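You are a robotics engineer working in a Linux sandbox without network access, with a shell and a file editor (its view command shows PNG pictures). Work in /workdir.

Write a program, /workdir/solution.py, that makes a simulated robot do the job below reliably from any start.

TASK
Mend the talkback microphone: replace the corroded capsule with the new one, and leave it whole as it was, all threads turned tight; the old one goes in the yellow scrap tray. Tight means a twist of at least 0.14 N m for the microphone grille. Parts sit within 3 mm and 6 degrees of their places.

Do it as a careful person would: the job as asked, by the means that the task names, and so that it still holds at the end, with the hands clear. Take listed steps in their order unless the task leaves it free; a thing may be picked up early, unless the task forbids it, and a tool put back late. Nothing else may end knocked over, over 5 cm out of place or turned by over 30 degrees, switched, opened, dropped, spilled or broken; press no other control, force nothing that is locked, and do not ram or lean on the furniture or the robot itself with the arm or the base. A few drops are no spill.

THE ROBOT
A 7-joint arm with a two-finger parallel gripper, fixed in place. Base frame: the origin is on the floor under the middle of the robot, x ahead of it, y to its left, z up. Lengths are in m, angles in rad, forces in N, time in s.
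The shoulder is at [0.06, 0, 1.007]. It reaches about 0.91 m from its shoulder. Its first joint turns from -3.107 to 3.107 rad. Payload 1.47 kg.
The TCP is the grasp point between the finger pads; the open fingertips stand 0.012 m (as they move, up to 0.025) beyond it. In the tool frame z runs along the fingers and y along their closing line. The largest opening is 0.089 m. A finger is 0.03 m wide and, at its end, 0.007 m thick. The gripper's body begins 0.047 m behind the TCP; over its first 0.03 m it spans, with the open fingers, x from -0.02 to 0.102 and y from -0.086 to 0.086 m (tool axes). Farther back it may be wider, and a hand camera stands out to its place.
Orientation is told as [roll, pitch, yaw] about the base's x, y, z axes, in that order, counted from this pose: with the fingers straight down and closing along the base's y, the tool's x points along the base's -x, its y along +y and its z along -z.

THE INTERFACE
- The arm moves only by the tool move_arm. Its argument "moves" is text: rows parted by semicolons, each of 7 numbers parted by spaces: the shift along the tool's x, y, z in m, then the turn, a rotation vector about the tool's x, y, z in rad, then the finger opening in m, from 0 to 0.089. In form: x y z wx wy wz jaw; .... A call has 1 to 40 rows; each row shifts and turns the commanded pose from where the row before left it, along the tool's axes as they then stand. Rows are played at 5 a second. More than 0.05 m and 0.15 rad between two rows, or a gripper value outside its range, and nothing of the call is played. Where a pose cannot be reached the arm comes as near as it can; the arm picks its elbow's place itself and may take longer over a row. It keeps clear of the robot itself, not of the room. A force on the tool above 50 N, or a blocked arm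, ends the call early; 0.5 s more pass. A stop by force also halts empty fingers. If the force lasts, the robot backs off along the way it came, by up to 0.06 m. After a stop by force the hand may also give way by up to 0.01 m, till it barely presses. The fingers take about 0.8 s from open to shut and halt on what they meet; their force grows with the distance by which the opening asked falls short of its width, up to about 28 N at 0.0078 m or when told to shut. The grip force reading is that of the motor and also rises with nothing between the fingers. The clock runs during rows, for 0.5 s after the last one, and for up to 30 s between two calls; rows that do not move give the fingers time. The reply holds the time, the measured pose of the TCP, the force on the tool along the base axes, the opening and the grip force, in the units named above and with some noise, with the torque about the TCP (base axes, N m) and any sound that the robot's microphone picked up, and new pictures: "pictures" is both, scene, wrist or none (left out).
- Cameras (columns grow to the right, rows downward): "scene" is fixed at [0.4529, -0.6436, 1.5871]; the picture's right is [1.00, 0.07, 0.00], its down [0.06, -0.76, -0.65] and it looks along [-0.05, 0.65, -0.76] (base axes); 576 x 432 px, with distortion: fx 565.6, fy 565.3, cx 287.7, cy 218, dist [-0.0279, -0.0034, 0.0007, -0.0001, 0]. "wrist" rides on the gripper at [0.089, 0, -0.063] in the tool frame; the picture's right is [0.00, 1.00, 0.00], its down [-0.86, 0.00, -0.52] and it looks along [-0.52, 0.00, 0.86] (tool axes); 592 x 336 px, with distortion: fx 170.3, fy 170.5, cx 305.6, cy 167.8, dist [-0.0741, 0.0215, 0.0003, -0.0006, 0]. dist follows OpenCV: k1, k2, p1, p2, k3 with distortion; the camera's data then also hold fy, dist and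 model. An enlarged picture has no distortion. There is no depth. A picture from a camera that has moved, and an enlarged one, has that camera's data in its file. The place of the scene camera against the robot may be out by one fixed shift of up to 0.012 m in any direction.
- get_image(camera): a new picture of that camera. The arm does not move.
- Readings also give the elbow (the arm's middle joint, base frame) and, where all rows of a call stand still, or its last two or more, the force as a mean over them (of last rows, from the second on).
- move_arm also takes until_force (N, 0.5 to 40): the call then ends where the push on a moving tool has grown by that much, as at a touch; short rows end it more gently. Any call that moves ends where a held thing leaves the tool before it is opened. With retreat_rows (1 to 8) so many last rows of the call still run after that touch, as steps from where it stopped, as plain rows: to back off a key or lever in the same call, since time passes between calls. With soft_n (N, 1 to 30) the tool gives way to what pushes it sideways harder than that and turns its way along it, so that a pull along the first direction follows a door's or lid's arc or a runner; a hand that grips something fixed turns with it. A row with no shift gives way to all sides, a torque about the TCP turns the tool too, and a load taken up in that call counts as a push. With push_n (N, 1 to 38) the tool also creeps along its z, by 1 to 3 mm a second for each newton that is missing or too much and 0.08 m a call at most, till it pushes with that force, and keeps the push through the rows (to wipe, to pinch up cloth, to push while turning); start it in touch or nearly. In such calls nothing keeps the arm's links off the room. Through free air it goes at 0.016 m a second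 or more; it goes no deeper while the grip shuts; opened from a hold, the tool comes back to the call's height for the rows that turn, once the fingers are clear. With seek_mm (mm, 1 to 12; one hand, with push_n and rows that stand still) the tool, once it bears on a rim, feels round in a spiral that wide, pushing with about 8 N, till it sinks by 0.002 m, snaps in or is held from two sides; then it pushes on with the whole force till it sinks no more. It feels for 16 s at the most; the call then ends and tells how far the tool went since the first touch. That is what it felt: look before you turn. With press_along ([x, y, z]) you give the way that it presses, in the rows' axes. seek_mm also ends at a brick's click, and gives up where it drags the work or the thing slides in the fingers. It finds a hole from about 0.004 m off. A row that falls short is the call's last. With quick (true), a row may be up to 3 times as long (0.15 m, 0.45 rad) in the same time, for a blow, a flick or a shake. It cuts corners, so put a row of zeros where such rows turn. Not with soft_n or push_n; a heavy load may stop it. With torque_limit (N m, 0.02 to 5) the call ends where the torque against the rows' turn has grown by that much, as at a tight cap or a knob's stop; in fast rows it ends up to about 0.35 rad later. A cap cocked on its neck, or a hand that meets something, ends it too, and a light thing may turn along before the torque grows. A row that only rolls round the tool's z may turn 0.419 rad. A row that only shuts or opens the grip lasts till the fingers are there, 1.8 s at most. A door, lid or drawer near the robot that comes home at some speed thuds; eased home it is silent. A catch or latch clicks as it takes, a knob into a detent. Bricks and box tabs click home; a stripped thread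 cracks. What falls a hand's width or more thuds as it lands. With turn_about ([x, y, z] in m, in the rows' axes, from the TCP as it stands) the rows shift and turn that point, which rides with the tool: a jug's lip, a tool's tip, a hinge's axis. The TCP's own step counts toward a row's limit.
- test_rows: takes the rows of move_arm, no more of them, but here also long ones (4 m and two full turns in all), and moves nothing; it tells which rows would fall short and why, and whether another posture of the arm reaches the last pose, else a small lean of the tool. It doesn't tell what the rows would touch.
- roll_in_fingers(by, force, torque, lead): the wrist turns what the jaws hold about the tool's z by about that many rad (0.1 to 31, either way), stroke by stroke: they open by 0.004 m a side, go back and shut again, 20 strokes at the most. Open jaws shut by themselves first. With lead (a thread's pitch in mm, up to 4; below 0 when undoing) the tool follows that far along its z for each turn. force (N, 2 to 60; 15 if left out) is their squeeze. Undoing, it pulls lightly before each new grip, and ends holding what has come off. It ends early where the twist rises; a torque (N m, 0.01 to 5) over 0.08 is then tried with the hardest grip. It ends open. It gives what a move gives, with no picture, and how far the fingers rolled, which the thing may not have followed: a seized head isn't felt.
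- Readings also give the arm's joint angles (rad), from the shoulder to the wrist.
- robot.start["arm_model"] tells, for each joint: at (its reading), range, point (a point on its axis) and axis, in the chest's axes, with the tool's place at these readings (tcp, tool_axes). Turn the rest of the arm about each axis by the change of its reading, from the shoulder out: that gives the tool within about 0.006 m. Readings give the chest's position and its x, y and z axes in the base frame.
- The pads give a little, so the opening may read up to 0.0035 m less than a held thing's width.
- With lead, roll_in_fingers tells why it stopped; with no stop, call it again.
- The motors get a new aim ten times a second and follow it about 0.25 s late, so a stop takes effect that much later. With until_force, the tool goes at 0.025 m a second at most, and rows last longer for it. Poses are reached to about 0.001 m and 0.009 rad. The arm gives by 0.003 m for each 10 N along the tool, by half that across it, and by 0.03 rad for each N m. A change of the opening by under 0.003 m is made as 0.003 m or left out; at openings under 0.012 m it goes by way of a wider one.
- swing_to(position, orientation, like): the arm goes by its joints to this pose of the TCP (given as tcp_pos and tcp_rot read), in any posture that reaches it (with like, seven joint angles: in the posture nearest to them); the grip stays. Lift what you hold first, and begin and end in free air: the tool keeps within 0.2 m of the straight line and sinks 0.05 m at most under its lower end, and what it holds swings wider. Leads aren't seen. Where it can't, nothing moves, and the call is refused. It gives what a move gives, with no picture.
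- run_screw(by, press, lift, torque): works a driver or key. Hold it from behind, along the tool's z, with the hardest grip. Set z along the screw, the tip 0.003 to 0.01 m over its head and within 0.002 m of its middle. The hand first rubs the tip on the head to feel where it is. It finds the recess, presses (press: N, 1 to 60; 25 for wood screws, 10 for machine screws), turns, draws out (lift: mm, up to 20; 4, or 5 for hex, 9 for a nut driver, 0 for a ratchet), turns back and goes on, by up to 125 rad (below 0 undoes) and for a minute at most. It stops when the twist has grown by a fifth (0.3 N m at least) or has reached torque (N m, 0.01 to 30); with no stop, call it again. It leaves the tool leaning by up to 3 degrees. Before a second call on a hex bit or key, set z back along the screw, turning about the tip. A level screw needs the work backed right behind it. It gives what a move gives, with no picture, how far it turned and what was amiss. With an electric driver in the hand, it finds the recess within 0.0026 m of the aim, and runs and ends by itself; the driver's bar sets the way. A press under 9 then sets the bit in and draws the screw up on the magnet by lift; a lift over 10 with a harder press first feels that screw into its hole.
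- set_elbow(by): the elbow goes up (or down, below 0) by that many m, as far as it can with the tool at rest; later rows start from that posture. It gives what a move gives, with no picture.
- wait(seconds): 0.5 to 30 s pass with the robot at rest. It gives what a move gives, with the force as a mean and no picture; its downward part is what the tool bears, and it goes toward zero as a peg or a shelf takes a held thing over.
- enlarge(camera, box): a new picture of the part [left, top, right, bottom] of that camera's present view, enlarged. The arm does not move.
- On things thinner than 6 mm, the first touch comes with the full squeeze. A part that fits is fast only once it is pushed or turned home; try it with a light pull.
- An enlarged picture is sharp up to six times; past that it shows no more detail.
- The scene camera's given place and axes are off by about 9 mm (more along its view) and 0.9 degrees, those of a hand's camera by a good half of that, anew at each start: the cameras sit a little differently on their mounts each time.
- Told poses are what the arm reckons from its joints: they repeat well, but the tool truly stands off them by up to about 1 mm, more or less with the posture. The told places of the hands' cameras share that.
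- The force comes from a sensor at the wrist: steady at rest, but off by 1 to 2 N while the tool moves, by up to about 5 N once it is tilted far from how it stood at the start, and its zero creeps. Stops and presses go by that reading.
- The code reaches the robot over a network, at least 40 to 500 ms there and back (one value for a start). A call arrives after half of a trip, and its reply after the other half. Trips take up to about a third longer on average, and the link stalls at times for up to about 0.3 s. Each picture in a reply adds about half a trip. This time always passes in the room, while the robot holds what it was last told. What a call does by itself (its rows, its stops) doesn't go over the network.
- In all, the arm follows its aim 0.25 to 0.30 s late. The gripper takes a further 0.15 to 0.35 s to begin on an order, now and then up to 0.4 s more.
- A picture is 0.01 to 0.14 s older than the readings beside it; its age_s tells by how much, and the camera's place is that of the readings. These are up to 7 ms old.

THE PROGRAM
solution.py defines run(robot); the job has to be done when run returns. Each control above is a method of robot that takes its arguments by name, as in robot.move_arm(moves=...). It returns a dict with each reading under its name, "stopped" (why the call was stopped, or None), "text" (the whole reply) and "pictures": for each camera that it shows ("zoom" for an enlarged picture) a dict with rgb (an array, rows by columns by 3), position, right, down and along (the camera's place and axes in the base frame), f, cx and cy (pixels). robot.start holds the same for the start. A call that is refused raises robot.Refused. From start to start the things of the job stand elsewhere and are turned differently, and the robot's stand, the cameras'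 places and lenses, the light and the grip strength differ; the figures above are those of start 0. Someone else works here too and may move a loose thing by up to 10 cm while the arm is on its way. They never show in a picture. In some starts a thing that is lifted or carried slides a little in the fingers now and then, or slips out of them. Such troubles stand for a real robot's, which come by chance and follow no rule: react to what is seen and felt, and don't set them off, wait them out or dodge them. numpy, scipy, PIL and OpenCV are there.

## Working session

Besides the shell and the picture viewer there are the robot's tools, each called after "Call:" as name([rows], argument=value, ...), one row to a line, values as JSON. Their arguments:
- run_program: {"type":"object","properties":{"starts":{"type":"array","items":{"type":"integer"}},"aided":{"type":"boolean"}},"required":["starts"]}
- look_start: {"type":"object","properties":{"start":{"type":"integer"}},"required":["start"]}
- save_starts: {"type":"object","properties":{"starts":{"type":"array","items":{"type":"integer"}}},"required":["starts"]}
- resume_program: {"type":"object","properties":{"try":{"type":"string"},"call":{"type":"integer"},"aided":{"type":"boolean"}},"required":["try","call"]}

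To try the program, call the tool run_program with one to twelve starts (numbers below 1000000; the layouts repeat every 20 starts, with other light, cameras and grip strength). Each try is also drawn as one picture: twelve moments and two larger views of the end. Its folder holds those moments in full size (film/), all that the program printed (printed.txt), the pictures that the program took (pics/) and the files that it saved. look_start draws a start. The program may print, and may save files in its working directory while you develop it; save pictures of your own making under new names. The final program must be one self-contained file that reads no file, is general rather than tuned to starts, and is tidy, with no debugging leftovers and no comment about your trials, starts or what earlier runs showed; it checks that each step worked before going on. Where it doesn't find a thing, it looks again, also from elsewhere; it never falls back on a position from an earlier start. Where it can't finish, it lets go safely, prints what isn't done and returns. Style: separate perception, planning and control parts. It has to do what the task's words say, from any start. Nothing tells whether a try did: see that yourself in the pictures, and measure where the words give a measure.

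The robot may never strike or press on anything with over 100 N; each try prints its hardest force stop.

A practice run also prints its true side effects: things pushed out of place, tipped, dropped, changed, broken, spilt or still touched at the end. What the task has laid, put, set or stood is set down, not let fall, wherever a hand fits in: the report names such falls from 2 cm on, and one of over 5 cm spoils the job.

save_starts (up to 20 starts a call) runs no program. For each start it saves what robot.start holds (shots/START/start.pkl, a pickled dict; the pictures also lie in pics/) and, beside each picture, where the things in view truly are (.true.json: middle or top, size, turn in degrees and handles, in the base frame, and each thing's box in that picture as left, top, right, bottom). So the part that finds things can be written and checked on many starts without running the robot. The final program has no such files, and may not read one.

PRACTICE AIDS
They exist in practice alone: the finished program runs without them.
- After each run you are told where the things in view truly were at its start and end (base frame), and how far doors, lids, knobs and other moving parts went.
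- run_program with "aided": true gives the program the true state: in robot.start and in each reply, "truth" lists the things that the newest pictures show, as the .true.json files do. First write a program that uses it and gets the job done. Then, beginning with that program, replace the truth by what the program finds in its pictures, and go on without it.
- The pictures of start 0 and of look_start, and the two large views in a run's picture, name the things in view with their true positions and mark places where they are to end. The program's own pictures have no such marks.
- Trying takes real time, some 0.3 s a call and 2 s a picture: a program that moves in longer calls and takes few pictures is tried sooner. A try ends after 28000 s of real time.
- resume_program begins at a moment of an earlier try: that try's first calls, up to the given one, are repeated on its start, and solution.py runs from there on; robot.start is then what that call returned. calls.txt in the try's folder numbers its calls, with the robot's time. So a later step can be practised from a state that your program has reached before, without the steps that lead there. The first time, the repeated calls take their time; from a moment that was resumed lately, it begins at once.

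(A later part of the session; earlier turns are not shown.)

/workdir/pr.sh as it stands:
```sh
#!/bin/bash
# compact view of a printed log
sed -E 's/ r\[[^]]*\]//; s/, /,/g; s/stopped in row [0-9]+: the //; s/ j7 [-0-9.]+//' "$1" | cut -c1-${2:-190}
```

Call:
run_program(starts=[21,42,64,85,106,129], aided=true)

```text
start 21: the program ran to its end; ended at 183 s after 90 calls; force stops 0; side effects: none; picture: runs/014_start21/film.png
truly, at the start (base frame, m): talkback microphone middle [0.562, -0.339, 0.916], turned -168.0 degrees; new capsule middle [0.461, -0.407, 0.865], turned -58.0 degrees; microphone grille middle [0.562, -0.339, 0.996], turned -168.0 degrees; yellow scrap tray top [0.686, -0.205, 0.854], turned -135.0 degrees; yellow scrap tray middle [0.686, -0.205, 0.862], turned -135.0 degrees
truly, at the end (base frame, m): talkback microphone middle [0.562, -0.339, 0.916], turned -168.0 degrees; foam liner middle [0.335, -0.566, 0.869], turned -163.0 degrees; new capsule middle [0.507, -0.489, 0.865], turned -62.0 degrees; microphone grille middle [0.419, -0.481, 0.878], turned 110.0 degrees; corroded capsule middle [0.687, -0.206, 0.869], turned 65.0 degrees; yellow scrap tray top [0.686, -0.205, 0.854], turned -135.0 degrees; pickup bobbin middle [0.658, -0.488, 0.858], turned 35.0 degrees; vacuum tube middle [0.765, -0.381, 0.884], turned -135.0 degrees; yellow scrap tray middle [0.686, -0.205, 0.862], turned -135.0 degrees; pickup bobbin middle [0.587, -0.558, 0.858], turned 49.0 degrees; pickup winder reset button middle [0.731, -0.568, 0.924], slid to -0.0 (shut 0.0, open 0.003); tube holder block middle [0.813, -0.332, 0.86], turned -45.0 degrees; pickup winder start button middle [0.702, -0.596, 0.924], slid to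 -0.0 (shut 0.0, open 0.003); tube tester test button middle [0.835, -0.473, 0.934], slid to -0.0 (shut 0.0, open 0.003); copper wire spool middle [0.513, -0.633, 0.87], turned -45.0 degrees; tube tester heater knob middle [0.919, -0.396, 0.939], turned to 0.0 degrees (shut 0.0, open 270.0)
truly, parts that move: pickup winder reset button slides from 0 (shut) to 3 (open) mm: -0 at the start, -0 to -0 on the way, -0 at the end; pickup winder start button slides from 0 (shut) to 3 (open) mm: -0 at the start, -0 to -0 on the way, -0 at the end; tube tester test button slides from 0 (shut) to 3 (open) mm: -0 at the start, -0 to -0 on the way, -0 at the end; pickup winder turns knob turns from 0 (shut) to 270 (open) degrees: 0 at the start, 0 to 0 on the way, 0 at the end; pickup winder speed knob turns from 0 (shut) to 270 (open) degrees: 0 at the start, 0 to 0 on the way, 0 at the end; soldering station heat knob turns from 0 (shut) to 270 (open) degrees: 0 at the start, 0 to 0 on the way, 0 at the end; tube tester heater knob turns from 0 (shut) to 270 (open) degrees: 0 at the start, 0 to 0 on the way, 0 at the end; tube tester power switch turns from 0 (shut) to 50 (open) degrees: -0 at the start, -0 to -0 on the way, -0 at the end
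] T[0.01, 0.11, 0.01] o0.0248 g27.8 j7 1.96   |old [0.686, -0.205, 1.003] y65 t1
go      t150.6 p[0.6863, -0.2049, 0.9011] r[0.0, -0.002, 0.784] F[0.6, -0.3, 0.2] T[0.03, 0.08, 0.0] o0.0248 g27.5 j7 1.94   |old [0.687, -0.205, 0.885] y65 t1
   HELD old [-0.0004 -0.0006  0.0161] (65.0, 1)
touch   t152.9 p[0.6865, -0.2053, 0.8851] r[0.003, 0.0, 0.784] F[0.3, 0.1, 0.1] T[0.02, 0.11, 0.01] o0.0248 g27.9 j7 1.93 ['stopped in row 8: the force on the tool changed by as much as was asked; the commanded pos']  |old [0.686, -0.206, 0.869] y65 t1
open    t155.0 p[0.6865, -0.2056, 0.8861] r[0.002, 0.0, 0.784] F[0.4, 0.1, -0.1] T[-0.02, 0.04, 0.01] o0.0397 g0.1 j7 1.93   |old [0.687, -0.206, 0.869] y65 t0
  snap 
up      t157.6 p[0.6857, -0.2055, 1.0185] r[0.0, -0.002, 0.782] F[0.2, 0.1, 0.0] T[-0.02, 0.04, 0.01] o0.0496 g0.0 j7 1.96  
carry   t161.8 p[0.4612, -0.4061, 1.0697] r[-0.002, 0.0, 2.866] F[0.8, 0.1, -0.2] T[-0.02, 0.1, 0.01] o0.0496 g0.2 j7 -0.55  
go      t163.3 p[0.4614, -0.4082, 0.9416] r[0.005, 0.002, 2.871] F[0.3, 0.0, 0.0] T[-0.02, 0.05, 0.01] o0.0496 g0.0 j7 -0.56   |new [0.464, -0.412, 0.865] y-58 t0
  zoom  |new [0.488, -0.455, 0.865] y-58 t0
go      t167.0 p[0.4873, -0.4545, 0.881] r[0.004, -0.004, 1.292] F[0.3, 0.0, -0.1] T[-0.01, 0.05, 0.01] o0.0496 g0.1 j7 0.89   |new [0.5, -0.487, 0.865] y-58 t0
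go+     t168.1 p[0.4881, -0.4553, 0.8816] r[-0.002, 0.003, 1.293] F[0.3, -0.2, 0.0] T[0.03, 0.05, 0.01] o0.0496 g0.1 j7 0.89  
grip    t170.4 p[0.488, -0.4553, 0.8814] r[0.0, 0.003, 1.297] F[0.4, -0.2, -0.0] T[0.02, 0.05, 0.01] o0.0000 g19.7 j7 0.89   |new [0.499, -0.487, 0.865] y-57 t0
open    t172.2 p[0.488, -0.4553, 0.8813] r[0.0, 0.003, 1.297] F[0.4, -0.2, 0.0] T[0.02, 0.05, 0.01] o0.0400 g0.1 j7 0.89  
spin    t174.1 p[0.4882, -0.4551, 0.8817] r[0.004, 0.003, 2.869] F[0.5, -0.4, -0.2] T[0.05, 0.07, 0.01] o0.0400 g0.0 j7 -0.58   |new [0.507, -0.489, 0.865] y-62 t0
grip    t175.8 p[0.488, -0.4552, 0.8817] r[0.004, 0.003, 2.867] F[0.2, -0.1, -0.3] T[0.01, 0.02, 0.01] o0.0000 g23.0 j7 -0.58  
up      t178.7 p[0.4876, -0.4551, 1.0491] r[-0.001, 0.002, 2.868] F[0.2, -0.1, 0.0] T[0.0, 0.02, 0.01] o0.0000 g22.1 j7 -0.57  
carry   t180.4 p[0.5616, -0.339, 1.0499] r[0.0, -0.002, 3.006] F[0.1, 0.1, -0.3] T[-0.01, 0.01, 0.01] o0.0000 g22.5 j7 -0.47  
go      t181.3 p[0.5617, -0.3391, 1.0459] r[-0.002, 0.0, 3.006] F[0.5, -0.1, -0.1] T[0.0, 0.08, 0.01] o0.0000 g22.6 j7 -0.47  
  zoom 
   HELD new [-0.0339  0.1563  0.1806] (-62.0, 0)
  snap 
  snap 
  zoom 
LOST

start 42: the program ran to its end; ended at 329 s after 157 calls; force stops 0; side effects: none; picture: runs/014_start42/film.png
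truly, at the start (base frame, m): talkback microphone middle [0.508, -0.321, 0.916], turned -139.0 degrees; new capsule middle [0.453, -0.406, 0.865], turned -48.0 degrees; microphone grille middle [0.508, -0.321, 0.996], turned -139.0 degrees; yellow scrap tray top [0.651, -0.169, 0.854], turned -135.0 degrees
truly, at the end (base frame, m): talkback microphone middle [0.508, -0.321, 0.916], turned -149.0 degrees; foam liner middle [0.508, -0.321, 0.994], turned -58.0 degrees; microphone grille middle [0.508, -0.321, 0.996], turned -104.0 degrees; corroded capsule middle [0.652, -0.171, 0.869], turned 94.0 degrees; yellow scrap tray top [0.651, -0.17, 0.854], turned -135.0 degrees; pickup bobbin middle [0.622, -0.452, 0.858], turned 35.0 degrees; vacuum tube middle [0.729, -0.345, 0.884], turned -135.0 degrees; pickup bobbin middle [0.552, -0.523, 0.858], turned 49.0 degrees; yellow scrap tray middle [0.651, -0.17, 0.862], turned -135.0 degrees; vacuum tube middle [0.762, -0.313, 0.884], turned -135.0 degrees; pickup winder reset button middle [0.695, -0.532, 0.924], slid to -0.0 (shut 0.0, open 0.003); pickup winder start button middle [0.667, -0.56, 0.924], slid to -0.0 (shut 0.0, open 0.003); copper wire spool middle [0.478, -0.597, 0.87], turned -45.0 degrees; tube tester test button middle [0.799, -0.438, 0.934], slid to -0.0 (shut 0.0, open 0.003); vacuum tube middle [0.794, -0.28, 0.884], turned -135.0 degrees; tube holder block middle [0.778, -0.297, 0.86], turned -45.0 degrees
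truly, parts that move: pickup winder reset button slides from 0 (shut) to 3 (open) mm: -0 at the start, -0 to -0 on the way, -0 at the end; pickup winder start button slides from 0 (shut) to 3 (open) mm: -0 at the start, -0 to -0 on the way, -0 at the end; tube tester test button slides from 0 (shut) to 3 (open) mm: -0 at the start, -0 to -0 on the way, -0 at the end; pickup winder turns knob turns from 0 (shut) to 270 (open) degrees: 0 at the start, 0 to 0 on the way, 0 at the end; pickup winder power switch turns from 0 (shut) to 50 (open) degrees: -0 at the start, -0 to -0 on the way, -0 at the end; pickup winder speed knob turns from 0 (shut) to 270 (open) degrees: 0 at the start, 0 to 0 on the way, 0 at the end; soldering station heat knob turns from 0 (shut) to 270 (open) degrees: 0 at the start, 0 to 0 on the way, 0 at the end; soldering station power switch turns from 0 (shut) to 50 (open) degrees: -0 at the start, -0 to -0 on the way, -0 at the end
9967] r[-0.007, 0.012, -1.178] F[-0.4, 0.1, -0.2] T[-0.01, -0.05, 0.02] o0.0660 g0.1 j7 -2.58  
grip    t295.6 p[0.5072, -0.3196, 0.9966] r[-0.007, 0.012, -1.182] F[0.2, 0.2, 0.2] T[-0.01, 0.01, 0.01] o0.0539 g27.6 j7 -2.58  
screw   t305.2 p[0.507, -0.3199, 0.9949] r[-0.005, 0.017, -0.196] F[-1.6, 1.3, 5.5] T[0.05, 0.11, 0.03] o0.0539 g27.6 j7 2.61   |gri [0.508, -0.321, 0.997] y75 t0
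open    t307.0 p[0.5069, -0.3199, 0.9948] r[-0.003, 0.017, -0.196] F[0.1, 0.2, 0.4] T[-0.03, 0.0, 0.01] o0.0657 g0.1 j7 2.61  
spin    t310.5 p[0.507, -0.3196, 0.9929] r[-0.023, 0.005, -1.166] F[0.2, 0.6, -0.1] T[-0.08, 0.03, 0.01] o0.0657 g0.0 j7 -2.58  
grip    t312.6 p[0.5073, -0.3195, 0.9933] r[-0.019, 0.004, -1.168] F[0.5, 0.2, 2.3] T[0.0, -0.01, 0.04] o0.0539 g27.7 j7 -2.58  
screw   t317.4 p[0.508, -0.3206, 0.9923] r[-0.009, -0.016, 2.454] F[1.0, 0.2, 1.3] T[-0.01, 0.02, -0.14] o0.0536 g26.7 j7 0.01 ['stopped in row 21: the torque grew by the amount asked; the commanded pose is now the meas']  |gri [0.508, -0.321, 0.997] y-78 t0
tight   t318.9 p[0.508, -0.3206, 0.9923] r[-0.007, -0.016, 2.382] F[0.3, -0.2, 0.5] T[0.0, -0.01, 0.19] o0.0536 g26.9 j7 0.07   |gri [0.508, -0.321, 0.996] y-82 t0
tight   t320.5 p[0.5079, -0.3206, 0.9923] r[-0.007, -0.014, 2.302] F[0.2, -0.1, 0.3] T[0.01, 0.02, 0.22] o0.0536 g27.1 j7 0.15   |gri [0.508, -0.321, 0.996] y-87 t0
tight   t322.0 p[0.5079, -0.3206, 0.9922] r[-0.007, -0.014, 2.222] F[0.2, 0.1, 0.2] T[-0.05, 0.05, 0.22] o0.0536 g26.9 j7 0.23   |gri [0.508, -0.321, 0.996] y-92 t0
tight   t323.5 p[0.5079, -0.3207, 0.9922] r[-0.007, -0.014, 2.15] F[-0.1, -0.2, 0.4] T[-0.04, 0.01, 0.34] o0.0536 g26.5 j7 0.30   |mic [0.508, -0.321, 0.916] y-140 t0 |foam [0.508, -0.322, 0.994] y-50 t0 |gri [0.508, -0.321, 0.996] y-96 t0
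tight   t325.1 p[0.5079, -0.3204, 0.9921] r[-0.002, -0.014, 2.068] F[-0.1, 0.0, 0.3] T[-0.05, 0.08, 0.36] o0.0536 g27.1 j7 0.38   |mic [0.508, -0.321, 0.916] y-145 t0 |foam [0.508, -0.322, 0.994] y-54 t0 |gri [0.508, -0.321, 0.996] y-100 t0
tight   t326.6 p[0.5079, -0.3203, 0.992] r[0.0, -0.012, 1.99] F[0.1, -0.1, 0.4] T[-0.04, 0.08, 0.42] o0.0536 g26.9 j7 0.46   |mic [0.508, -0.321, 0.916] y-149 t0 |foam [0.508, -0.321, 0.994] y-58 t0 |gri [0.508, -0.321, 0.996] y-104 t0
open    t328.0 p[0.5079, -0.3203, 0.9919] r[-0.001, -0.017, 1.979] F[0.3, 0.1, 0.2] T[-0.05, 0.07, 0.01] o0.0753 g0.1 j7 0.47  
go      t329.1 p[0.5078, -0.3216, 1.0701] r[0.001, -0.002, 1.979] F[0.3, 0.1, -0.3] T[-0.01, 0.04, 0.01] o0.0753 g0.1 j7 0.48

start 64: the program crashed; ended at 143 s after 73 calls; force stops 0; side effects: mic worn on the floor; mic worn was dropped, not set down; picture: runs/014_start64/film.png
truly, at the start (base frame, m): talkback microphone middle [0.555, -0.341, 0.916], turned -139.0 degrees; new capsule middle [0.383, -0.482, 0.865], turned 45.0 degrees; microphone grille middle [0.555, -0.341, 0.996], turned -139.0 degrees; yellow scrap tray top [0.615, -0.205, 0.854], turned -135.0 degrees
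truly, at the end (base frame, m): talkback microphone middle [0.555, -0.341, 0.916], turned -139.0 degrees; foam liner middle [0.329, -0.567, 0.869], turned -135.0 degrees; new capsule middle [0.383, -0.482, 0.865], turned 45.0 degrees; microphone grille middle [0.457, -0.439, 0.878], turned 131.0 degrees; corroded capsule middle [0.256, -0.143, 0.013], turned -54.0 degrees; yellow scrap tray top [0.615, -0.205, 0.854], turned -135.0 degrees; yellow scrap tray middle [0.615, -0.205, 0.862], turned -135.0 degrees; vacuum tube middle [0.759, -0.316, 0.884], turned -135.0 degrees; vacuum tube middle [0.726, -0.348, 0.884], turned -135.0 degrees; tube holder block middle [0.743, -0.332, 0.86], turned -45.0 degrees; vacuum tube middle [0.791, -0.283, 0.884], turned -135.0 degrees; vacuum tube middle [0.694, -0.381, 0.884], turned -135.0 degrees; tube tester heater knob middle [0.849, -0.396, 0.939], turned to 0.0 degrees (shut 0.0, open 270.0); tube tester test button middle [0.764, -0.473, 0.934], slid to -0.0 (shut 0.0, open 0.003); tube tester middle [0.863, -0.452, 0.893], turned -135.0 degrees
truly, parts that move: tube tester test button slides from 0 (shut) to 3 (open) mm: -0 at the start, -0 to -0 on the way, -0 at the end; pickup winder reset button slides from 0 (shut) to 3 (open) mm: -0 at the start, -0 to -0 on the way, -0 at the end; pickup winder start button slides from 0 (shut) to 3 (open) mm: -0 at the start, -0 to -0 on the way, -0 at the end; tube tester heater knob turns from 0 (shut) to 270 (open) degrees: 0 at the start, 0 to 0 on the way, 0 at the end; pickup winder turns knob turns from 0 (shut) to 270 (open) degrees: 0 at the start, 0 to 0 on the way, 0 at the end; pickup winder speed knob turns from 0 (shut) to 270 (open) degrees: 0 at the start,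 0 to 0 on the way, 0 at the end; pickup winder power switch turns from 0 (shut) to 50 (open) degrees: -0 at the start, -0 to -0 on the way, -0 at the end; soldering station heat knob turns from 0 (shut) to 270 (open) degrees: 0 at the start, 0 to 0 on the way, 0 at the end
spin    t130.6 p[0.5548, -0.3418, 1.0063] r[-0.002, -0.002, 3.009] F[0.7, -0.3, 0.2] T[0.06, 0.08, 0.01] o0.0397 g0.1 j7 -0.47  
grip    t132.3 p[0.5551, -0.3412, 1.0063] r[-0.002, 0.0, 2.997] F[0.1, 0.5, 0.2] T[0.1, 0.0, -0.05] o0.0249 g27.7 j7 -0.46  
pull    t133.8 p[0.5551, -0.3413, 1.0063] r[-0.003, -0.002, 2.997] F[0.5, 2.0, -5.0] T[0.06, -0.05, -0.06] o0.0249 g28.3 j7 -0.46  
pull    t135.4 p[0.5549, -0.3422, 1.0128] r[-0.003, 0.004, 3.004] F[0.3, 0.9, -4.9] T[0.04, 0.04, 0.01] o0.0249 g27.6 j7 -0.47 ['heard: pop']  |old [0.555, -0.342, 0.997] y-140 t1
go      t136.7 p[0.5547, -0.3407, 1.0499] r[0.004, 0.0, 3.004] F[0.4, -0.2, 0.3] T[0.03, 0.04, 0.0] o0.0000 g23.0 j7 -0.46 ['heard: thud', 'stopped in row 1: the held thing left the tool; the commanded pose is now the measured one']  |old [0.446, -0.223, 0.875] y-139 t148
  zoom  |old [0.377, -0.15, 0.804] y-140 t131
carry   t138.0 p[0.5568, -0.3353, 1.0495] r[0.004, 0.0, 2.91] F[0.3, -0.2, 0.0] T[0.02, 0.03, 0.0] o0.0000 g22.4 j7 -0.36 ['heard: thud, thud', 'stopped in row 1: the held thing left the tool; the commanded pose is now the measured one']  |old [0.256, -0.143, 0.013] y-54 t90
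go      t141.9 p[0.6151, -0.2059, 0.9009] r[0.004, 0.001, 0.78] F[0.3, -0.6, 0.0] T[0.08, 0.04, 0.01] o0.0000 g22.8 j7 1.92  
   HELD old [0.2102 0.2937 0.8893] (-54.0, 90)
  snap 
  snap 
Traceback (most recent call last):
  File "solution.py", line 113, in run
    try: job(robot)
         ~~~^^^^^^^
  File "solution.py", line 177, in job
    t=a.at('tray'); carry(a,at(t,0.90),tyaw+np.pi,1.05,pictures='wrist'); check('old')
                                                                          ~~~~~^^^^^^^
  File "solution.py", line 144, in check
    a.snap('scene','lost'); a.snap('wrist','lost'); a.zoom('scene',a.at(k),40,'lost'); raise Lost()
                                                    ~~~~~~^^^^^^^^^^^^^^^^^^^^^^^^^^^
  File "solution.py", line 95, in zoom
    o=s.r.enlarge(camera=cam,box=box); s.keep(name,o['pictures']['zoom'],o); print('  zoom',s.truth(o))
Refused: 585 is not a number from 0 to 432

start 85: the program ran to its end; ended at 325 s after 163 calls; force stops 0; side effects: none; picture: runs/014_start85/film.png
truly, at the start (base frame, m): talkback microphone middle [0.631, -0.194, 0.916], turned 158.0 degrees; new capsule middle [0.434, -0.194, 0.865], turned -155.0 degrees; microphone grille middle [0.631, -0.194, 0.996], turned 158.0 degrees; yellow scrap tray top [0.721, -0.028, 0.854], turned -135.0 degrees; copper wire spool middle [0.548, -0.456, 0.87], turned -45.0 degrees
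truly, at the end (base frame, m): talkback microphone middle [0.631, -0.194, 0.916], turned 155.0 degrees; foam liner middle [0.631, -0.194, 0.994], turned -115.0 degrees; microphone grille middle [0.631, -0.194, 0.996], turned -166.0 degrees; corroded capsule middle [0.722, -0.028, 0.869], turned 16.0 degrees; yellow scrap tray top [0.721, -0.028, 0.854], turned -135.0 degrees; vacuum tube middle [0.8, -0.204, 0.884], turned -135.0 degrees; pickup bobbin middle [0.693, -0.311, 0.858], turned 35.0 degrees; vacuum tube middle [0.832, -0.171, 0.884], turned -135.0 degrees; pickup winder reset button middle [0.766, -0.391, 0.924], slid to -0.0 (shut 0.0, open 0.003); pickup bobbin middle [0.622, -0.382, 0.858], turned 49.0 degrees; yellow scrap tray middle [0.721, -0.028, 0.862], turned -135.0 degrees; pickup winder start button middle [0.738, -0.419, 0.924], slid to -0.0 (shut 0.0, open 0.003); tube tester test button middle [0.87, -0.297, 0.934], slid to -0.0 (shut 0.0, open 0.003); vacuum tube middle [0.865, -0.139, 0.884], turned -135.0 degrees; tube holder block middle [0.849, -0.155, 0.86], turned -45.0 degrees; pickup winder turns knob middle [0.711, -0.47, 0.929], turned to 0.0 degrees (shut 0.0, open 270.0)
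truly, parts that move: pickup winder reset button slides from 0 (shut) to 3 (open) mm: -0 at the start, -0 to -0 on the way, -0 at the end; pickup winder start button slides from 0 (shut) to 3 (open) mm: -0 at the start, -0 to -0 on the way, -0 at the end; tube tester test button slides from 0 (shut) to 3 (open) mm: -0 at the start, -0 to -0 on the way, -0 at the end; pickup winder turns knob turns from 0 (shut) to 270 (open) degrees: 0 at the start, 0 to 0 on the way, 0 at the end; pickup winder speed knob turns from 0 (shut) to 270 (open) degrees: 0 at the start, 0 to 0 on the way, 0 at the end; pickup winder power switch turns from 0 (shut) to 50 (open) degrees: -0 at the start, -0 to -0 on the way, -0 at the end; soldering station heat knob turns from 0 (shut) to 270 (open) degrees: 0 at the start, 0 to 0 on the way, 0 at the end; tube tester heater knob turns from 0 (shut) to 270 (open) degrees: 0 at the start, 0 to 0 on the way, 0 at the end
48  
screw   t287.5 p[0.6312, -0.1941, 0.9958] r[-0.002, 0.002, 0.035] F[-1.3, 0.3, 2.5] T[-0.01, -0.13, 0.03] o0.0536 g27.5 j7 2.61   |gri [0.631, -0.194, 0.998] y-49 t0
open    t288.7 p[0.6311, -0.1937, 0.9931] r[-0.002, 0.002, 0.043] F[-0.2, -0.2, 1.0] T[0.05, 0.03, 0.0] o0.0664 g0.1 j7 2.60  
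spin    t292.2 p[0.6315, -0.1944, 0.9933] r[0.0, 0.001, -0.942] F[0.1, 0.0, -0.3] T[0.01, 0.02, 0.01] o0.0664 g0.0 j7 -2.48  
grip    t294.4 p[0.6313, -0.1938, 0.9935] r[0.0, 0.002, -0.944] F[0.3, 0.0, 0.1] T[0.02, 0.03, 0.01] o0.0540 g28.2 j7 -2.47  
screw   t302.7 p[0.6312, -0.1941, 0.9922] r[0.0, 0.004, 0.038] F[-0.7, 0.2, 4.6] T[0.08, 0.08, 0.04] o0.0540 g28.1 j7 2.61   |gri [0.631, -0.194, 0.997] y7 t0
open    t304.4 p[0.6312, -0.1941, 0.9922] r[0.0, 0.004, 0.038] F[0.0, -0.3, 0.2] T[0.03, 0.0, 0.01] o0.0656 g0.0 j7 2.61  
spin    t307.8 p[0.6311, -0.1931, 0.9892] r[-0.003, 0.007, -0.925] F[0.2, -0.7, 0.4] T[0.08, 0.04, 0.0] o0.0656 g0.1 j7 -2.48  
grip    t310.0 p[0.6312, -0.1933, 0.9895] r[-0.004, 0.007, -0.929] F[-0.1, -0.2, 0.2] T[0.06, 0.02, 0.0] o0.0540 g28.3 j7 -2.48  
screw   t314.7 p[0.632, -0.1942, 0.9887] r[-0.002, 0.002, 2.709] F[0.0, 0.1, 0.3] T[-0.01, 0.02, -0.11] o0.0540 g27.9 j7 0.06 ['stopped in row 21: the torque grew by the amount asked; the commanded pose is now the meas']  |gri [0.631, -0.194, 0.997] y-144 t0
tight   t316.2 p[0.632, -0.1943, 0.9887] r[-0.002, 0.002, 2.641] F[0.0, -0.0, 0.0] T[0.01, 0.02, 0.16] o0.0540 g27.7 j7 0.13   |gri [0.631, -0.194, 0.997] y-148 t0
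tight   t317.6 p[0.632, -0.1943, 0.9887] r[-0.002, 0.002, 2.561] F[-0.2, -0.6, 0.0] T[0.05, 0.0, 0.2] o0.0540 g28.0 j7 0.20   |gri [0.631, -0.194, 0.996] y-153 t0
tight   t319.1 p[0.6319, -0.1944, 0.9886] r[-0.002, 0.002, 2.482] F[-0.1, -0.6, 0.0] T[0.04, 0.01, 0.24] o0.0540 g27.3 j7 0.28   |gri [0.631, -0.194, 0.996] y-157 t0
tight   t320.6 p[0.6319, -0.1944, 0.9886] r[-0.002, 0.002, 2.398] F[-0.0, -0.2, 0.0] T[0.04, 0.03, 0.22] o0.0540 g27.6 j7 0.36   |gri [0.631, -0.194, 0.996] y-162 t0
tight   t322.0 p[0.6317, -0.1945, 0.9886] r[-0.002, 0.002, 2.329] F[-0.6, -1.0, 0.1] T[0.02, 0.07, 0.57] o0.0540 g27.4 j7 0.43   |mic [0.631, -0.194, 0.916] y155 t0 |foam [0.631, -0.194, 0.994] y-115 t0 |gri [0.631, -0.194, 0.996] y-166 t0
open    t323.3 p[0.6318, -0.1944, 0.9885] r[-0.002, 0.002, 2.311] F[0.0, -0.5, -0.1] T[0.04, 0.03, 0.0] o0.0748 g0.0 j7 0.44  
go      t324.7 p[0.631, -0.194, 1.0704] r[-0.002, 0.002, 2.311] F[0.1, -0.2, 0.0] T[0.03, 0.03, 0.01] o0.0748 g0.1 j7 0.45

start 106: the program ran to its end; ended at 352 s after 159 calls; force stops 0; side effects: none; picture: runs/014_start106/film.png
truly, at the start (base frame, m): talkback microphone middle [0.452, -0.214, 0.916], turned -171.0 degrees; new capsule middle [0.314, -0.371, 0.865], turned -138.0 degrees; microphone grille middle [0.452, -0.214, 0.996], turned -171.0 degrees; yellow scrap tray top [0.58, -0.099, 0.854], turned -135.0 degrees; yellow scrap tray middle [0.58, -0.099, 0.862], turned -135.0 degrees
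truly, at the end (base frame, m): talkback microphone middle [0.452, -0.214, 0.916], turned -173.0 degrees; foam liner middle [0.453, -0.215, 0.994], turned -79.0 degrees; microphone grille middle [0.452, -0.214, 0.996], turned -127.0 degrees; corroded capsule middle [0.581, -0.099, 0.869], turned 55.0 degrees; yellow scrap tray top [0.58, -0.099, 0.854], turned -135.0 degrees; yellow scrap tray middle [0.58, -0.099, 0.862], turned -135.0 degrees; vacuum tube middle [0.658, -0.275, 0.884], turned -135.0 degrees; pickup bobbin middle [0.552, -0.382, 0.858], turned 35.0 degrees; vacuum tube middle [0.691, -0.242, 0.884], turned -135.0 degrees; pickup bobbin middle [0.481, -0.452, 0.858], turned 49.0 degrees; vacuum tube middle [0.723, -0.21, 0.884], turned -135.0 degrees; tube holder block middle [0.707, -0.226, 0.86], turned -45.0 degrees; pickup winder reset button middle [0.625, -0.461, 0.924], slid to -0.0 (shut 0.0, open 0.003); pickup winder start button middle [0.596, -0.49, 0.924], slid to -0.0 (shut 0.0, open 0.003); tube tester test button middle [0.728, -0.367, 0.934], slid to -0.0 (shut 0.0, open 0.003); vacuum tube middle [0.756, -0.177, 0.884], turned -135.0 degrees
truly, parts that move: pickup winder reset button slides from 0 (shut) to 3 (open) mm: -0 at the start, -0 to -0 on the way, -0 at the end; pickup winder start button slides from 0 (shut) to 3 (open) mm: -0 at the start, -0 to -0 on the way, -0 at the end; tube tester test button slides from 0 (shut) to 3 (open) mm: -0 at the start, -0 to -0 on the way, -0 at the end; pickup winder turns knob turns from 0 (shut) to 270 (open) degrees: 0 at the start, 0 to 0 on the way, 0 at the end; pickup winder speed knob turns from 0 (shut) to 270 (open) degrees: 0 at the start, 0 to 0 on the way, 0 at the end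; pickup winder power switch turns from 0 (shut) to 50 (open) degrees: -0 at the start, -0 to -0 on the way, -0 at the end; soldering station heat knob turns from 0 (shut) to 270 (open) degrees: 0 at the start, 0 to 0 on the way, 0 at the end; soldering station power switch turns from 0 (shut) to 50 (open) degrees: -0 at the start, -0 to -0 on the way, -0 at the end
0
open    t311.3 p[0.4524, -0.214, 0.9966] r[-0.002, -0.004, 0.07] F[0.6, 0.0, -0.1] T[0.0, 0.03, 0.0] o0.0656 g0.1 j7 2.59  
spin    t315.0 p[0.4516, -0.2137, 0.9943] r[0.005, -0.009, -0.921] F[0.8, 0.2, -0.2] T[-0.03, 0.11, 0.0] o0.0656 g0.0 j7 -2.68  
grip    t316.9 p[0.4518, -0.2134, 0.9945] r[0.005, -0.009, -0.925] F[0.6, 0.3, -0.1] T[-0.01, 0.04, -0.02] o0.0532 g27.6 j7 -2.67   |gri [0.452, -0.214, 0.998] y-12 t0
screw   t326.1 p[0.4521, -0.2142, 0.9932] r[0.003, 0.0, 0.06] F[-1.0, -0.4, 4.0] T[-0.02, 0.15, 0.02] o0.0532 g28.0 j7 2.60   |gri [0.452, -0.214, 0.997] y44 t0
open    t328.0 p[0.4521, -0.2142, 0.9932] r[0.003, 0.0, 0.06] F[0.6, 0.0, 0.1] T[-0.03, 0.08, 0.0] o0.0660 g0.1 j7 2.60  
spin    t331.7 p[0.4522, -0.2141, 0.9911] r[0.005, 0.005, -0.927] F[0.9, -0.2, -0.3] T[0.02, 0.11, 0.0] o0.0660 g0.1 j7 -2.69  
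grip    t333.9 p[0.4522, -0.2142, 0.9913] r[0.005, 0.003, -0.927] F[0.5, 0.1, 0.1] T[-0.06, 0.09, -0.01] o0.0536 g27.7 j7 -2.69  
screw   t339.2 p[0.4524, -0.2142, 0.9907] r[0.005, 0.007, 2.7] F[0.2, 0.1, 0.3] T[-0.04, -0.04, -0.13] o0.0536 g27.7 j7 -0.03 ['stopped in row 21: the torque grew by the amount asked; the commanded pose is now the meas']  |gri [0.452, -0.214, 0.997] y-108 t0
tight   t340.8 p[0.4524, -0.2142, 0.9906] r[0.006, 0.007, 2.628] F[0.4, 0.0, -0.2] T[-0.08, 0.06, 0.16] o0.0536 g27.8 j7 0.04   |gri [0.452, -0.214, 0.997] y-112 t0
tight   t342.5 p[0.4524, -0.2143, 0.9906] r[0.007, 0.007, 2.546] F[0.4, -0.1, -0.1] T[0.0, 0.09, 0.19] o0.0536 g28.1 j7 0.12   |gri [0.452, -0.214, 0.996] y-117 t0
tight   t344.1 p[0.4524, -0.2143, 0.9906] r[0.007, 0.005, 2.468] F[0.4, -0.1, -0.1] T[-0.03, 0.06, 0.24] o0.0536 g27.3 j7 0.20   |gri [0.452, -0.214, 0.996] y-121 t0
tight   t345.8 p[0.4524, -0.2143, 0.9906] r[0.007, 0.005, 2.391] F[0.2, -0.3, -0.0] T[-0.03, 0.01, 0.31] o0.0536 g27.6 j7 0.28   |gri [0.452, -0.214, 0.996] y-126 t0
tight   t347.4 p[0.4524, -0.2142, 0.9906] r[0.003, 0.003, 2.311] F[0.3, -0.1, 0.0] T[0.05, 0.06, 0.34] o0.0528 g25.5 j7 0.36  
tight   t349.1 p[0.4521, -0.2143, 0.9906] r[0.002, 0.009, 2.238] F[-0.0, -0.6, -0.0] T[-0.02, 0.07, 0.61] o0.0524 g24.9 j7 0.43   |mic [0.452, -0.214, 0.916] y-173 t0 |foam [0.453, -0.215, 0.994] y-79 t0 |gri [0.452, -0.214, 0.996] y-127 t0
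open    t350.8 p[0.4521, -0.2143, 0.9906] r[0.002, 0.009, 2.22] F[0.4, 0.0, -0.2] T[-0.07, 0.03, 0.0] o0.0752 g0.1 j7 0.45  
go      t352.0 p[0.4526, -0.2133, 1.0697] r[0.003, 0.0, 2.22] F[0.5, 0.2, -0.6] T[-0.04, 0.05, 0.0] o0.0752 g0.0 j7 0.45

start 129: the program ran to its end; ended at 366 s after 156 calls; force stops 0; side effects: none; picture: runs/014_start129/film.png
truly, at the start (base frame, m): talkback microphone middle [0.615, -0.195, 0.916], turned -140.0 degrees; new capsule middle [0.58, -0.297, 0.865], turned 59.0 degrees; microphone grille middle [0.615, -0.195, 0.996], turned -140.0 degrees; yellow scrap tray top [0.686, -0.063, 0.854], turned -135.0 degrees
truly, at the end (base frame, m): talkback microphone middle [0.615, -0.195, 0.916], turned -140.0 degrees; foam liner middle [0.615, -0.195, 0.994], turned -44.0 degrees; microphone grille middle [0.615, -0.195, 0.996], turned -108.0 degrees; corroded capsule middle [0.687, -0.062, 0.869], turned 77.0 degrees; yellow scrap tray top [0.686, -0.063, 0.854], turned -135.0 degrees; vacuum tube middle [0.764, -0.239, 0.884], turned -135.0 degrees; vacuum tube middle [0.797, -0.207, 0.884], turned -135.0 degrees; yellow scrap tray middle [0.686, -0.063, 0.862], turned -135.0 degrees; pickup bobbin middle [0.658, -0.346, 0.858], turned 35.0 degrees; vacuum tube middle [0.83, -0.174, 0.884], turned -135.0 degrees; tube holder block middle [0.813, -0.191, 0.86], turned -45.0 degrees; tube tester test button middle [0.835, -0.332, 0.934], slid to -0.0 (shut 0.0, open 0.003); pickup bobbin middle [0.587, -0.417, 0.858], turned 49.0 degrees; vacuum tube middle [0.862, -0.142, 0.884], turned -135.0 degrees; tube tester heater knob middle [0.919, -0.254, 0.939], turned to 0.0 degrees (shut 0.0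, open 270.0); copper wire spool middle [0.513, -0.491, 0.87], turned -45.0 degrees
truly, parts that move: tube tester test button slides from 0 (shut) to 3 (open) mm: -0 at the start, -0 to -0 on the way, -0 at the end; pickup winder reset button slides from 0 (shut) to 3 (open) mm: -0 at the start, -0 to -0 on the way, -0 at the end; pickup winder start button slides from 0 (shut) to 3 (open) mm: -0 at the start, -0 to -0 on the way, -0 at the end; tube tester heater knob turns from 0 (shut) to 270 (open) degrees: 0 at the start, 0 to 0 on the way, 0 at the end; pickup winder turns knob turns from 0 (shut) to 270 (open) degrees: 0 at the start, 0 to 0 on the way, 0 at the end; pickup winder speed knob turns from 0 (shut) to 270 (open) degrees: 0 at the start, 0 to 0 on the way, 0 at the end; pickup winder power switch turns from 0 (shut) to 50 (open) degrees: -0 at the start, -0 to -0 on the way, -0 at the end; soldering station heat knob turns from 0 (shut) to 270 (open) degrees: 0 at the start, 0 to 0 on the way, 0 at the end
3] T[-0.04, 0.06, 0.0] o0.0527 g28.2 j7 -2.51  
screw   t323.2 p[0.6151, -0.195, 0.9982] r[-0.002, -0.002, 0.059] F[-0.3, 0.2, 4.0] T[0.04, 0.12, 0.03] o0.0527 g28.1 j7 2.60   |gri [0.615, -0.195, 0.998] y21 t0
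open    t325.1 p[0.6151, -0.195, 0.9982] r[-0.002, -0.002, 0.059] F[0.4, -0.2, 0.0] T[0.03, 0.04, -0.01] o0.0655 g0.2 j7 2.60   |gri [0.615, -0.195, 0.998] y20 t0
spin    t328.8 p[0.6148, -0.1945, 0.9962] r[0.0, 0.005, -0.925] F[0.2, 0.1, 0.3] T[-0.02, 0.03, -0.01] o0.0655 g0.1 j7 -2.51  
grip    t331.3 p[0.6147, -0.1946, 0.9959] r[0.0, 0.007, -0.93] F[0.7, 0.1, 0.0] T[-0.02, 0.1, 0.0] o0.0527 g28.0 j7 -2.51  
screw   t340.6 p[0.6147, -0.195, 0.9945] r[0.0, 0.007, 0.052] F[-0.2, 0.7, 4.1] T[-0.03, 0.19, 0.01] o0.0527 g27.8 j7 2.61   |gri [0.615, -0.195, 0.997] y77 t0
open    t342.4 p[0.6147, -0.195, 0.9945] r[0.0, 0.009, 0.052] F[0.6, 0.0, 0.1] T[-0.01, 0.06, 0.0] o0.0664 g0.0 j7 2.61  
spin    t346.2 p[0.6155, -0.1947, 0.9919] r[-0.005, 0.011, -0.92] F[-0.4, 0.3, 0.2] T[-0.04, -0.07, 0.01] o0.0664 g0.1 j7 -2.51  
grip    t348.6 p[0.6155, -0.1951, 0.9921] r[-0.005, 0.012, -0.923] F[-0.1, 0.1, -0.1] T[-0.03, -0.01, 0.0] o0.0531 g27.5 j7 -2.51  
screw   t354.0 p[0.6147, -0.1945, 0.9915] r[-0.002, -0.002, 2.454] F[0.3, -0.3, 0.5] T[0.01, 0.0, -0.13] o0.0531 g28.3 j7 0.30 ['stopped in row 23: the torque grew by the amount asked; the commanded pose is now the meas']  |gri [0.615, -0.195, 0.997] y-90 t0
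tight   t355.7 p[0.6148, -0.1945, 0.9915] r[-0.004, -0.002, 2.384] F[0.3, -0.0, 0.1] T[0.0, 0.02, 0.16] o0.0531 g27.8 j7 0.37   |gri [0.615, -0.195, 0.997] y-94 t0
tight   t357.4 p[0.6148, -0.1944, 0.9915] r[-0.004, -0.002, 2.304] F[0.2, -0.0, -0.0] T[0.01, 0.01, 0.19] o0.0531 g27.5 j7 0.45   |gri [0.615, -0.195, 0.996] y-98 t0
tight   t359.2 p[0.6148, -0.1944, 0.9915] r[-0.003, 0.0, 2.225] F[-0.1, -0.2, 0.2] T[-0.05, 0.0, 0.23] o0.0531 g27.8 j7 0.52   |gri [0.615, -0.195, 0.996] y-103 t0
tight   t360.9 p[0.6148, -0.1944, 0.9915] r[-0.004, 0.0, 2.143] F[0.1, 0.0, 0.1] T[-0.04, 0.0, 0.22] o0.0531 g27.5 j7 0.60   |gri [0.615, -0.195, 0.996] y-107 t0
tight   t362.6 p[0.6148, -0.1943, 0.9915] r[-0.002, 0.0, 2.074] F[0.1, -0.3, 0.2] T[-0.02, 0.04, 0.48] o0.0527 g25.9 j7 0.67   |gri [0.615, -0.195, 0.996] y-108 t0
open    t364.3 p[0.6148, -0.1943, 0.9915] r[-0.002, 0.0, 2.056] F[0.3, -0.1, 0.0] T[-0.03, 0.07, 0.0] o0.0743 g0.0 j7 0.68  
go      t365.6 p[0.6153, -0.1958, 1.0696] r[0.0, -0.002, 2.056] F[0.5, 0.0, -0.3] T[-0.01, 0.07, -0.01] o0.0743 g0.0 j7 0.69
```

```bash
cd /workdir; ls runs; for s in 21 42 64 85 106 129; do echo "== $s"; ./pr.sh runs/014_start$s/printed.txt 200 | grep -E "HELD|FJ|^pull|twist|^seek|^push|^more|^wait" | sed -E 's/ T\[[^]]*\]//; s/\|(mic|foam|gri) [^|]*//g' | awk '/HELD gri/{f=1} f' | cut -c1-150; done
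```

```text
002_start3
003_start3
004_start3
005_start3
006_start3
007_start3
008_start3
009_start3
010_start3
011_start3
012_start0
013_start0
014_start106
014_start129
014_start21
014_start42
014_start64
014_start85
== 21
   HELD gri [ 0.0003 -0.0001 -0.0002] (110.0,0)
   HELD foam [0.0009 0.0001 0.0202] (-163.0,0)
pull    t140.9 p[0.5614,-0.3388,1.0061] F[0.7,-0.8,-5.9] o0.0248 g28.6  
pull    t142.5 p[0.5615,-0.3389,1.0126] F[-0.0,0.0,-2.1] o0.0248 g28.0 ['heard: pop']  |old [0.562,-0.339,0.997] y-168 t0
   HELD old [-0.0004 -0.0006  0.0161] (65.0,1)
   HELD new [-0.0339  0.1563  0.1806] (-62.0,0)
== 42
   HELD gri [ 0.0014  0.0002 -0.0003] (144.0,0)
   HELD foam [0.0014 0.0005 0.0219] (-133.0,0)
pull    t138.2 p[0.5074,-0.3201,1.0064] F[0.6,-0.2,-6.1] o0.0248 g27.9  
pull    t139.9 p[0.5077,-0.3205,1.0129] F[-0.1,0.4,-4.8] o0.0248 g27.8 ['heard: pop']  |old [0.508,-0.322,0.997] y-140 t1
   HELD old [ 0.0011 -0.001   0.0158] (94.0,1)
   HELD new [0.0006 0.0012 0.0167] (-69.0,0)
seek    t185.6 p[0.5062,-0.3194,1.008] F[-1.0,0.4,6.4] o0.0248 g28.4 ['the tool went since the first touch: [-0.0014,0.0005,0.0003]','stopped in row 8
push    t187.9 p[0.5068,-0.3199,1.0075] F[-1.6,1.3,12.6] o0.0248 g28.2   |new [0.508,-0.321,0.991] y-69 t2
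push20  t197.8 p[0.5071,-0.3204,1.0301] F[-2.1,1.6,16.1] o0.0000 g21.9  
push26  t200.1 p[0.507,-0.3199,1.0289] F[-1.2,1.2,24.4] o0.0000 g21.6 ['heard: snap']  |new [0.508,-0.321,0.99] y-70 t0
FJ 0.0335
wait    t216.3 p[0.2807,-0.5476,0.89] F[0.0,0.3,0.5] o0.0335 g0.8  
   HELD foam [-0.0007  0.0013  0.0217] (-48.0,0)
   HELD gri [-0.0013  0.      0.002 ] (-95.0,1)
== 64
   HELD gri [-0.0007 -0.0003 -0.0013] (131.0,0)
   HELD foam [-0.0002  0.0001  0.0213] (-134.0,1)
pull    t133.8 p[0.5551,-0.3413,1.0063] F[0.5,2.0,-5.0] o0.0249 g28.3  
pull    t135.4 p[0.5549,-0.3422,1.0128] F[0.3,0.9,-4.9] o0.0249 g27.6 ['heard: pop']  |old [0.555,-0.342,0.997] y-140 t1
   HELD old [0.2102 0.2937 0.8893] (-54.0,90)
== 85
   HELD gri [0.0003 0.0003 0.0012] (60.0,0)
   HELD foam [-0.0001  0.0006  0.0212] (147.0,0)
pull    t132.1 p[0.6319,-0.1936,1.0065] F[0.6,-0.9,-5.7] o0.0248 g27.9  
pull    t133.5 p[0.6319,-0.1936,1.0065] F[1.5,-1.0,-13.2] o0.0248 g27.5  
pull    t135.0 p[0.6312,-0.1938,1.0152] F[-0.1,-0.0,-0.4] o0.0248 g28.1 ['heard: pop']  |old [0.631,-0.194,0.999] y158 t0
   HELD old [-0.0003  0.0004  0.0171] (16.0,1)
   HELD new [-0.0004  0.0003  0.0157] (-98.0,1)
seek    t176.1 p[0.6313,-0.1938,1.0061] F[-1.8,-0.3,5.1] o0.0248 g28.1 ['the tool went since the first touch: [-0.0007,0.0002,-0.0062]','heard: snap',
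push    t178.3 p[0.6313,-0.1938,1.0061] F[-2.0,0.3,12.4] o0.0248 g27.7  
push20  t187.9 p[0.6316,-0.1926,1.029] F[-2.2,0.9,15.8] o0.0000 g22.4  
push26  t190.1 p[0.6317,-0.1926,1.0289] F[-1.1,0.6,24.7] o0.0000 g21.9  
push32  t192.4 p[0.6315,-0.1925,1.0289] F[-0.9,0.6,31.0] o0.0000 g22.3  
push38  t194.7 p[0.6315,-0.1925,1.0289] F[-0.5,0.5,37.0] o0.0000 g22.5  
more    t196.1 p[0.6315,-0.1925,1.0289] F[-0.4,0.5,39.7] o0.0000 g22.2  
more    t197.6 p[0.6314,-0.1925,1.0289] F[-1.2,0.9,42.2] o0.0000 g21.7  
more    t199.0 p[0.6316,-0.1925,1.0289] F[-2.1,1.2,44.6] o0.0000 g21.7  
more    t200.5 p[0.6315,-0.1925,1.0289] F[-3.4,1.6,47.2] o0.0000 g22.1  
FJ 0.0335
wait    t215.9 p[0.4472,-0.378,0.8894] F[-0.1,-0.1,0.2] o0.0335 g0.8  
   HELD foam [0.0002 0.0003 0.0199] (-110.0,0)
   HELD gri [-0.0003  0.0002 -0.0005] (-162.0,0)
== 106
   HELD gri [-0.0005 -0.0004  0.0005] (90.0,0)
   HELD foam [0.0005 0.0005 0.0202] (-172.0,0)
pull    t145.0 p[0.4523,-0.2142,1.007] F[1.8,-0.7,-6.8] o0.0248 g28.3  
pull    t146.8 p[0.4525,-0.2142,1.0133] F[0.4,0.0,-2.2] o0.0248 g27.6 ['heard: pop']  |old [0.452,-0.214,0.996] y-171 t1
   HELD old [ 0.0002 -0.0004  0.019 ] (55.0,1)
   HELD new [-0.0005 -0.0005  0.0159] (-139.0,0)
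seek    t195.9 p[0.4519,-0.2133,1.0077] F[0.4,0.6,6.2] o0.0248 g28.3 ['the tool went since the first touch: [-0.0007,0.0008,0.0003]','stopped in row 8
push    t198.3 p[0.4524,-0.2138,1.0077] F[-1.5,0.7,12.8] o0.0248 g28.3   |new [0.452,-0.214,0.991] y-140 t1
push20  t209.0 p[0.4526,-0.2151,1.0303] F[-2.0,1.1,16.4] o0.0000 g22.2   |new [0.453,-0.214,0.991] y-139 t0
push26  t211.4 p[0.4524,-0.2151,1.03] F[-1.8,0.8,25.2] o0.0000 g22.1   |new [0.453,-0.214,0.991] y-139 t1
push32  t213.8 p[0.452,-0.215,1.0292] F[-1.4,0.8,30.6] o0.0000 g22.0 ['heard: snap']  |new [0.452,-0.214,0.99] y-139 t0
FJ 0.0355
wait    t232.0 p[0.2273,-0.4401,0.8907] F[0.5,0.2,-0.1] o0.0360 g0.8  
   HELD foam [-0.0005 -0.0005  0.0213] (-79.0,0)
   HELD gri [-0.0002 -0.0003 -0.0005] (-125.0,0)
== 129
   HELD gri [0.0015 0.0002 0.0016] (114.0,0)
   HELD foam [-0.      0.      0.0211] (-150.0,0)
pull    t156.1 p[0.614,-0.1949,1.0057] F[0.7,0.8,-6.2] o0.0248 g27.9  
pull    t157.8 p[0.6148,-0.1955,1.0121] F[-0.3,0.3,-1.4] o0.0248 g27.6 ['heard: pop']  |old [0.615,-0.196,0.997] y-140 t0
   HELD old [ 0.0005 -0.0002  0.0155] (78.0,0)
   HELD new [ 0.0001 -0.      0.0161] (45.0,0)
seek    t208.6 p[0.6157,-0.1951,1.0069] F[-0.4,1.3,7.0] o0.0248 g28.0 ['the tool went since the first touch: [0.0011,0.0001,0.0001]','stopped in row 8
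push    t211.2 p[0.6152,-0.1949,1.0067] F[-3.3,1.2,11.8] o0.0248 g27.7   |new [0.615,-0.195,0.991] y45 t0
push20  t222.2 p[0.6141,-0.1961,1.0297] F[-2.1,-0.1,15.7] o0.0000 g21.9   |new [0.615,-0.195,0.991] y44 t1
push26  t224.8 p[0.6137,-0.1957,1.0288] F[-1.9,0.9,24.4] o0.0000 g22.4 ['heard: snap']  |new [0.615,-0.195,0.99] y44 t0
FJ 0.0345
wait    t242.9 p[0.4312,-0.3775,0.8905] F[-0.1,-0.4,0.6] o0.0340 g1.4  
   HELD foam [0.0009 0.0004 0.0218] (-44.0,0)
   HELD gri [-0.0011  0.0002  0.0021] (-92.0,0)
```

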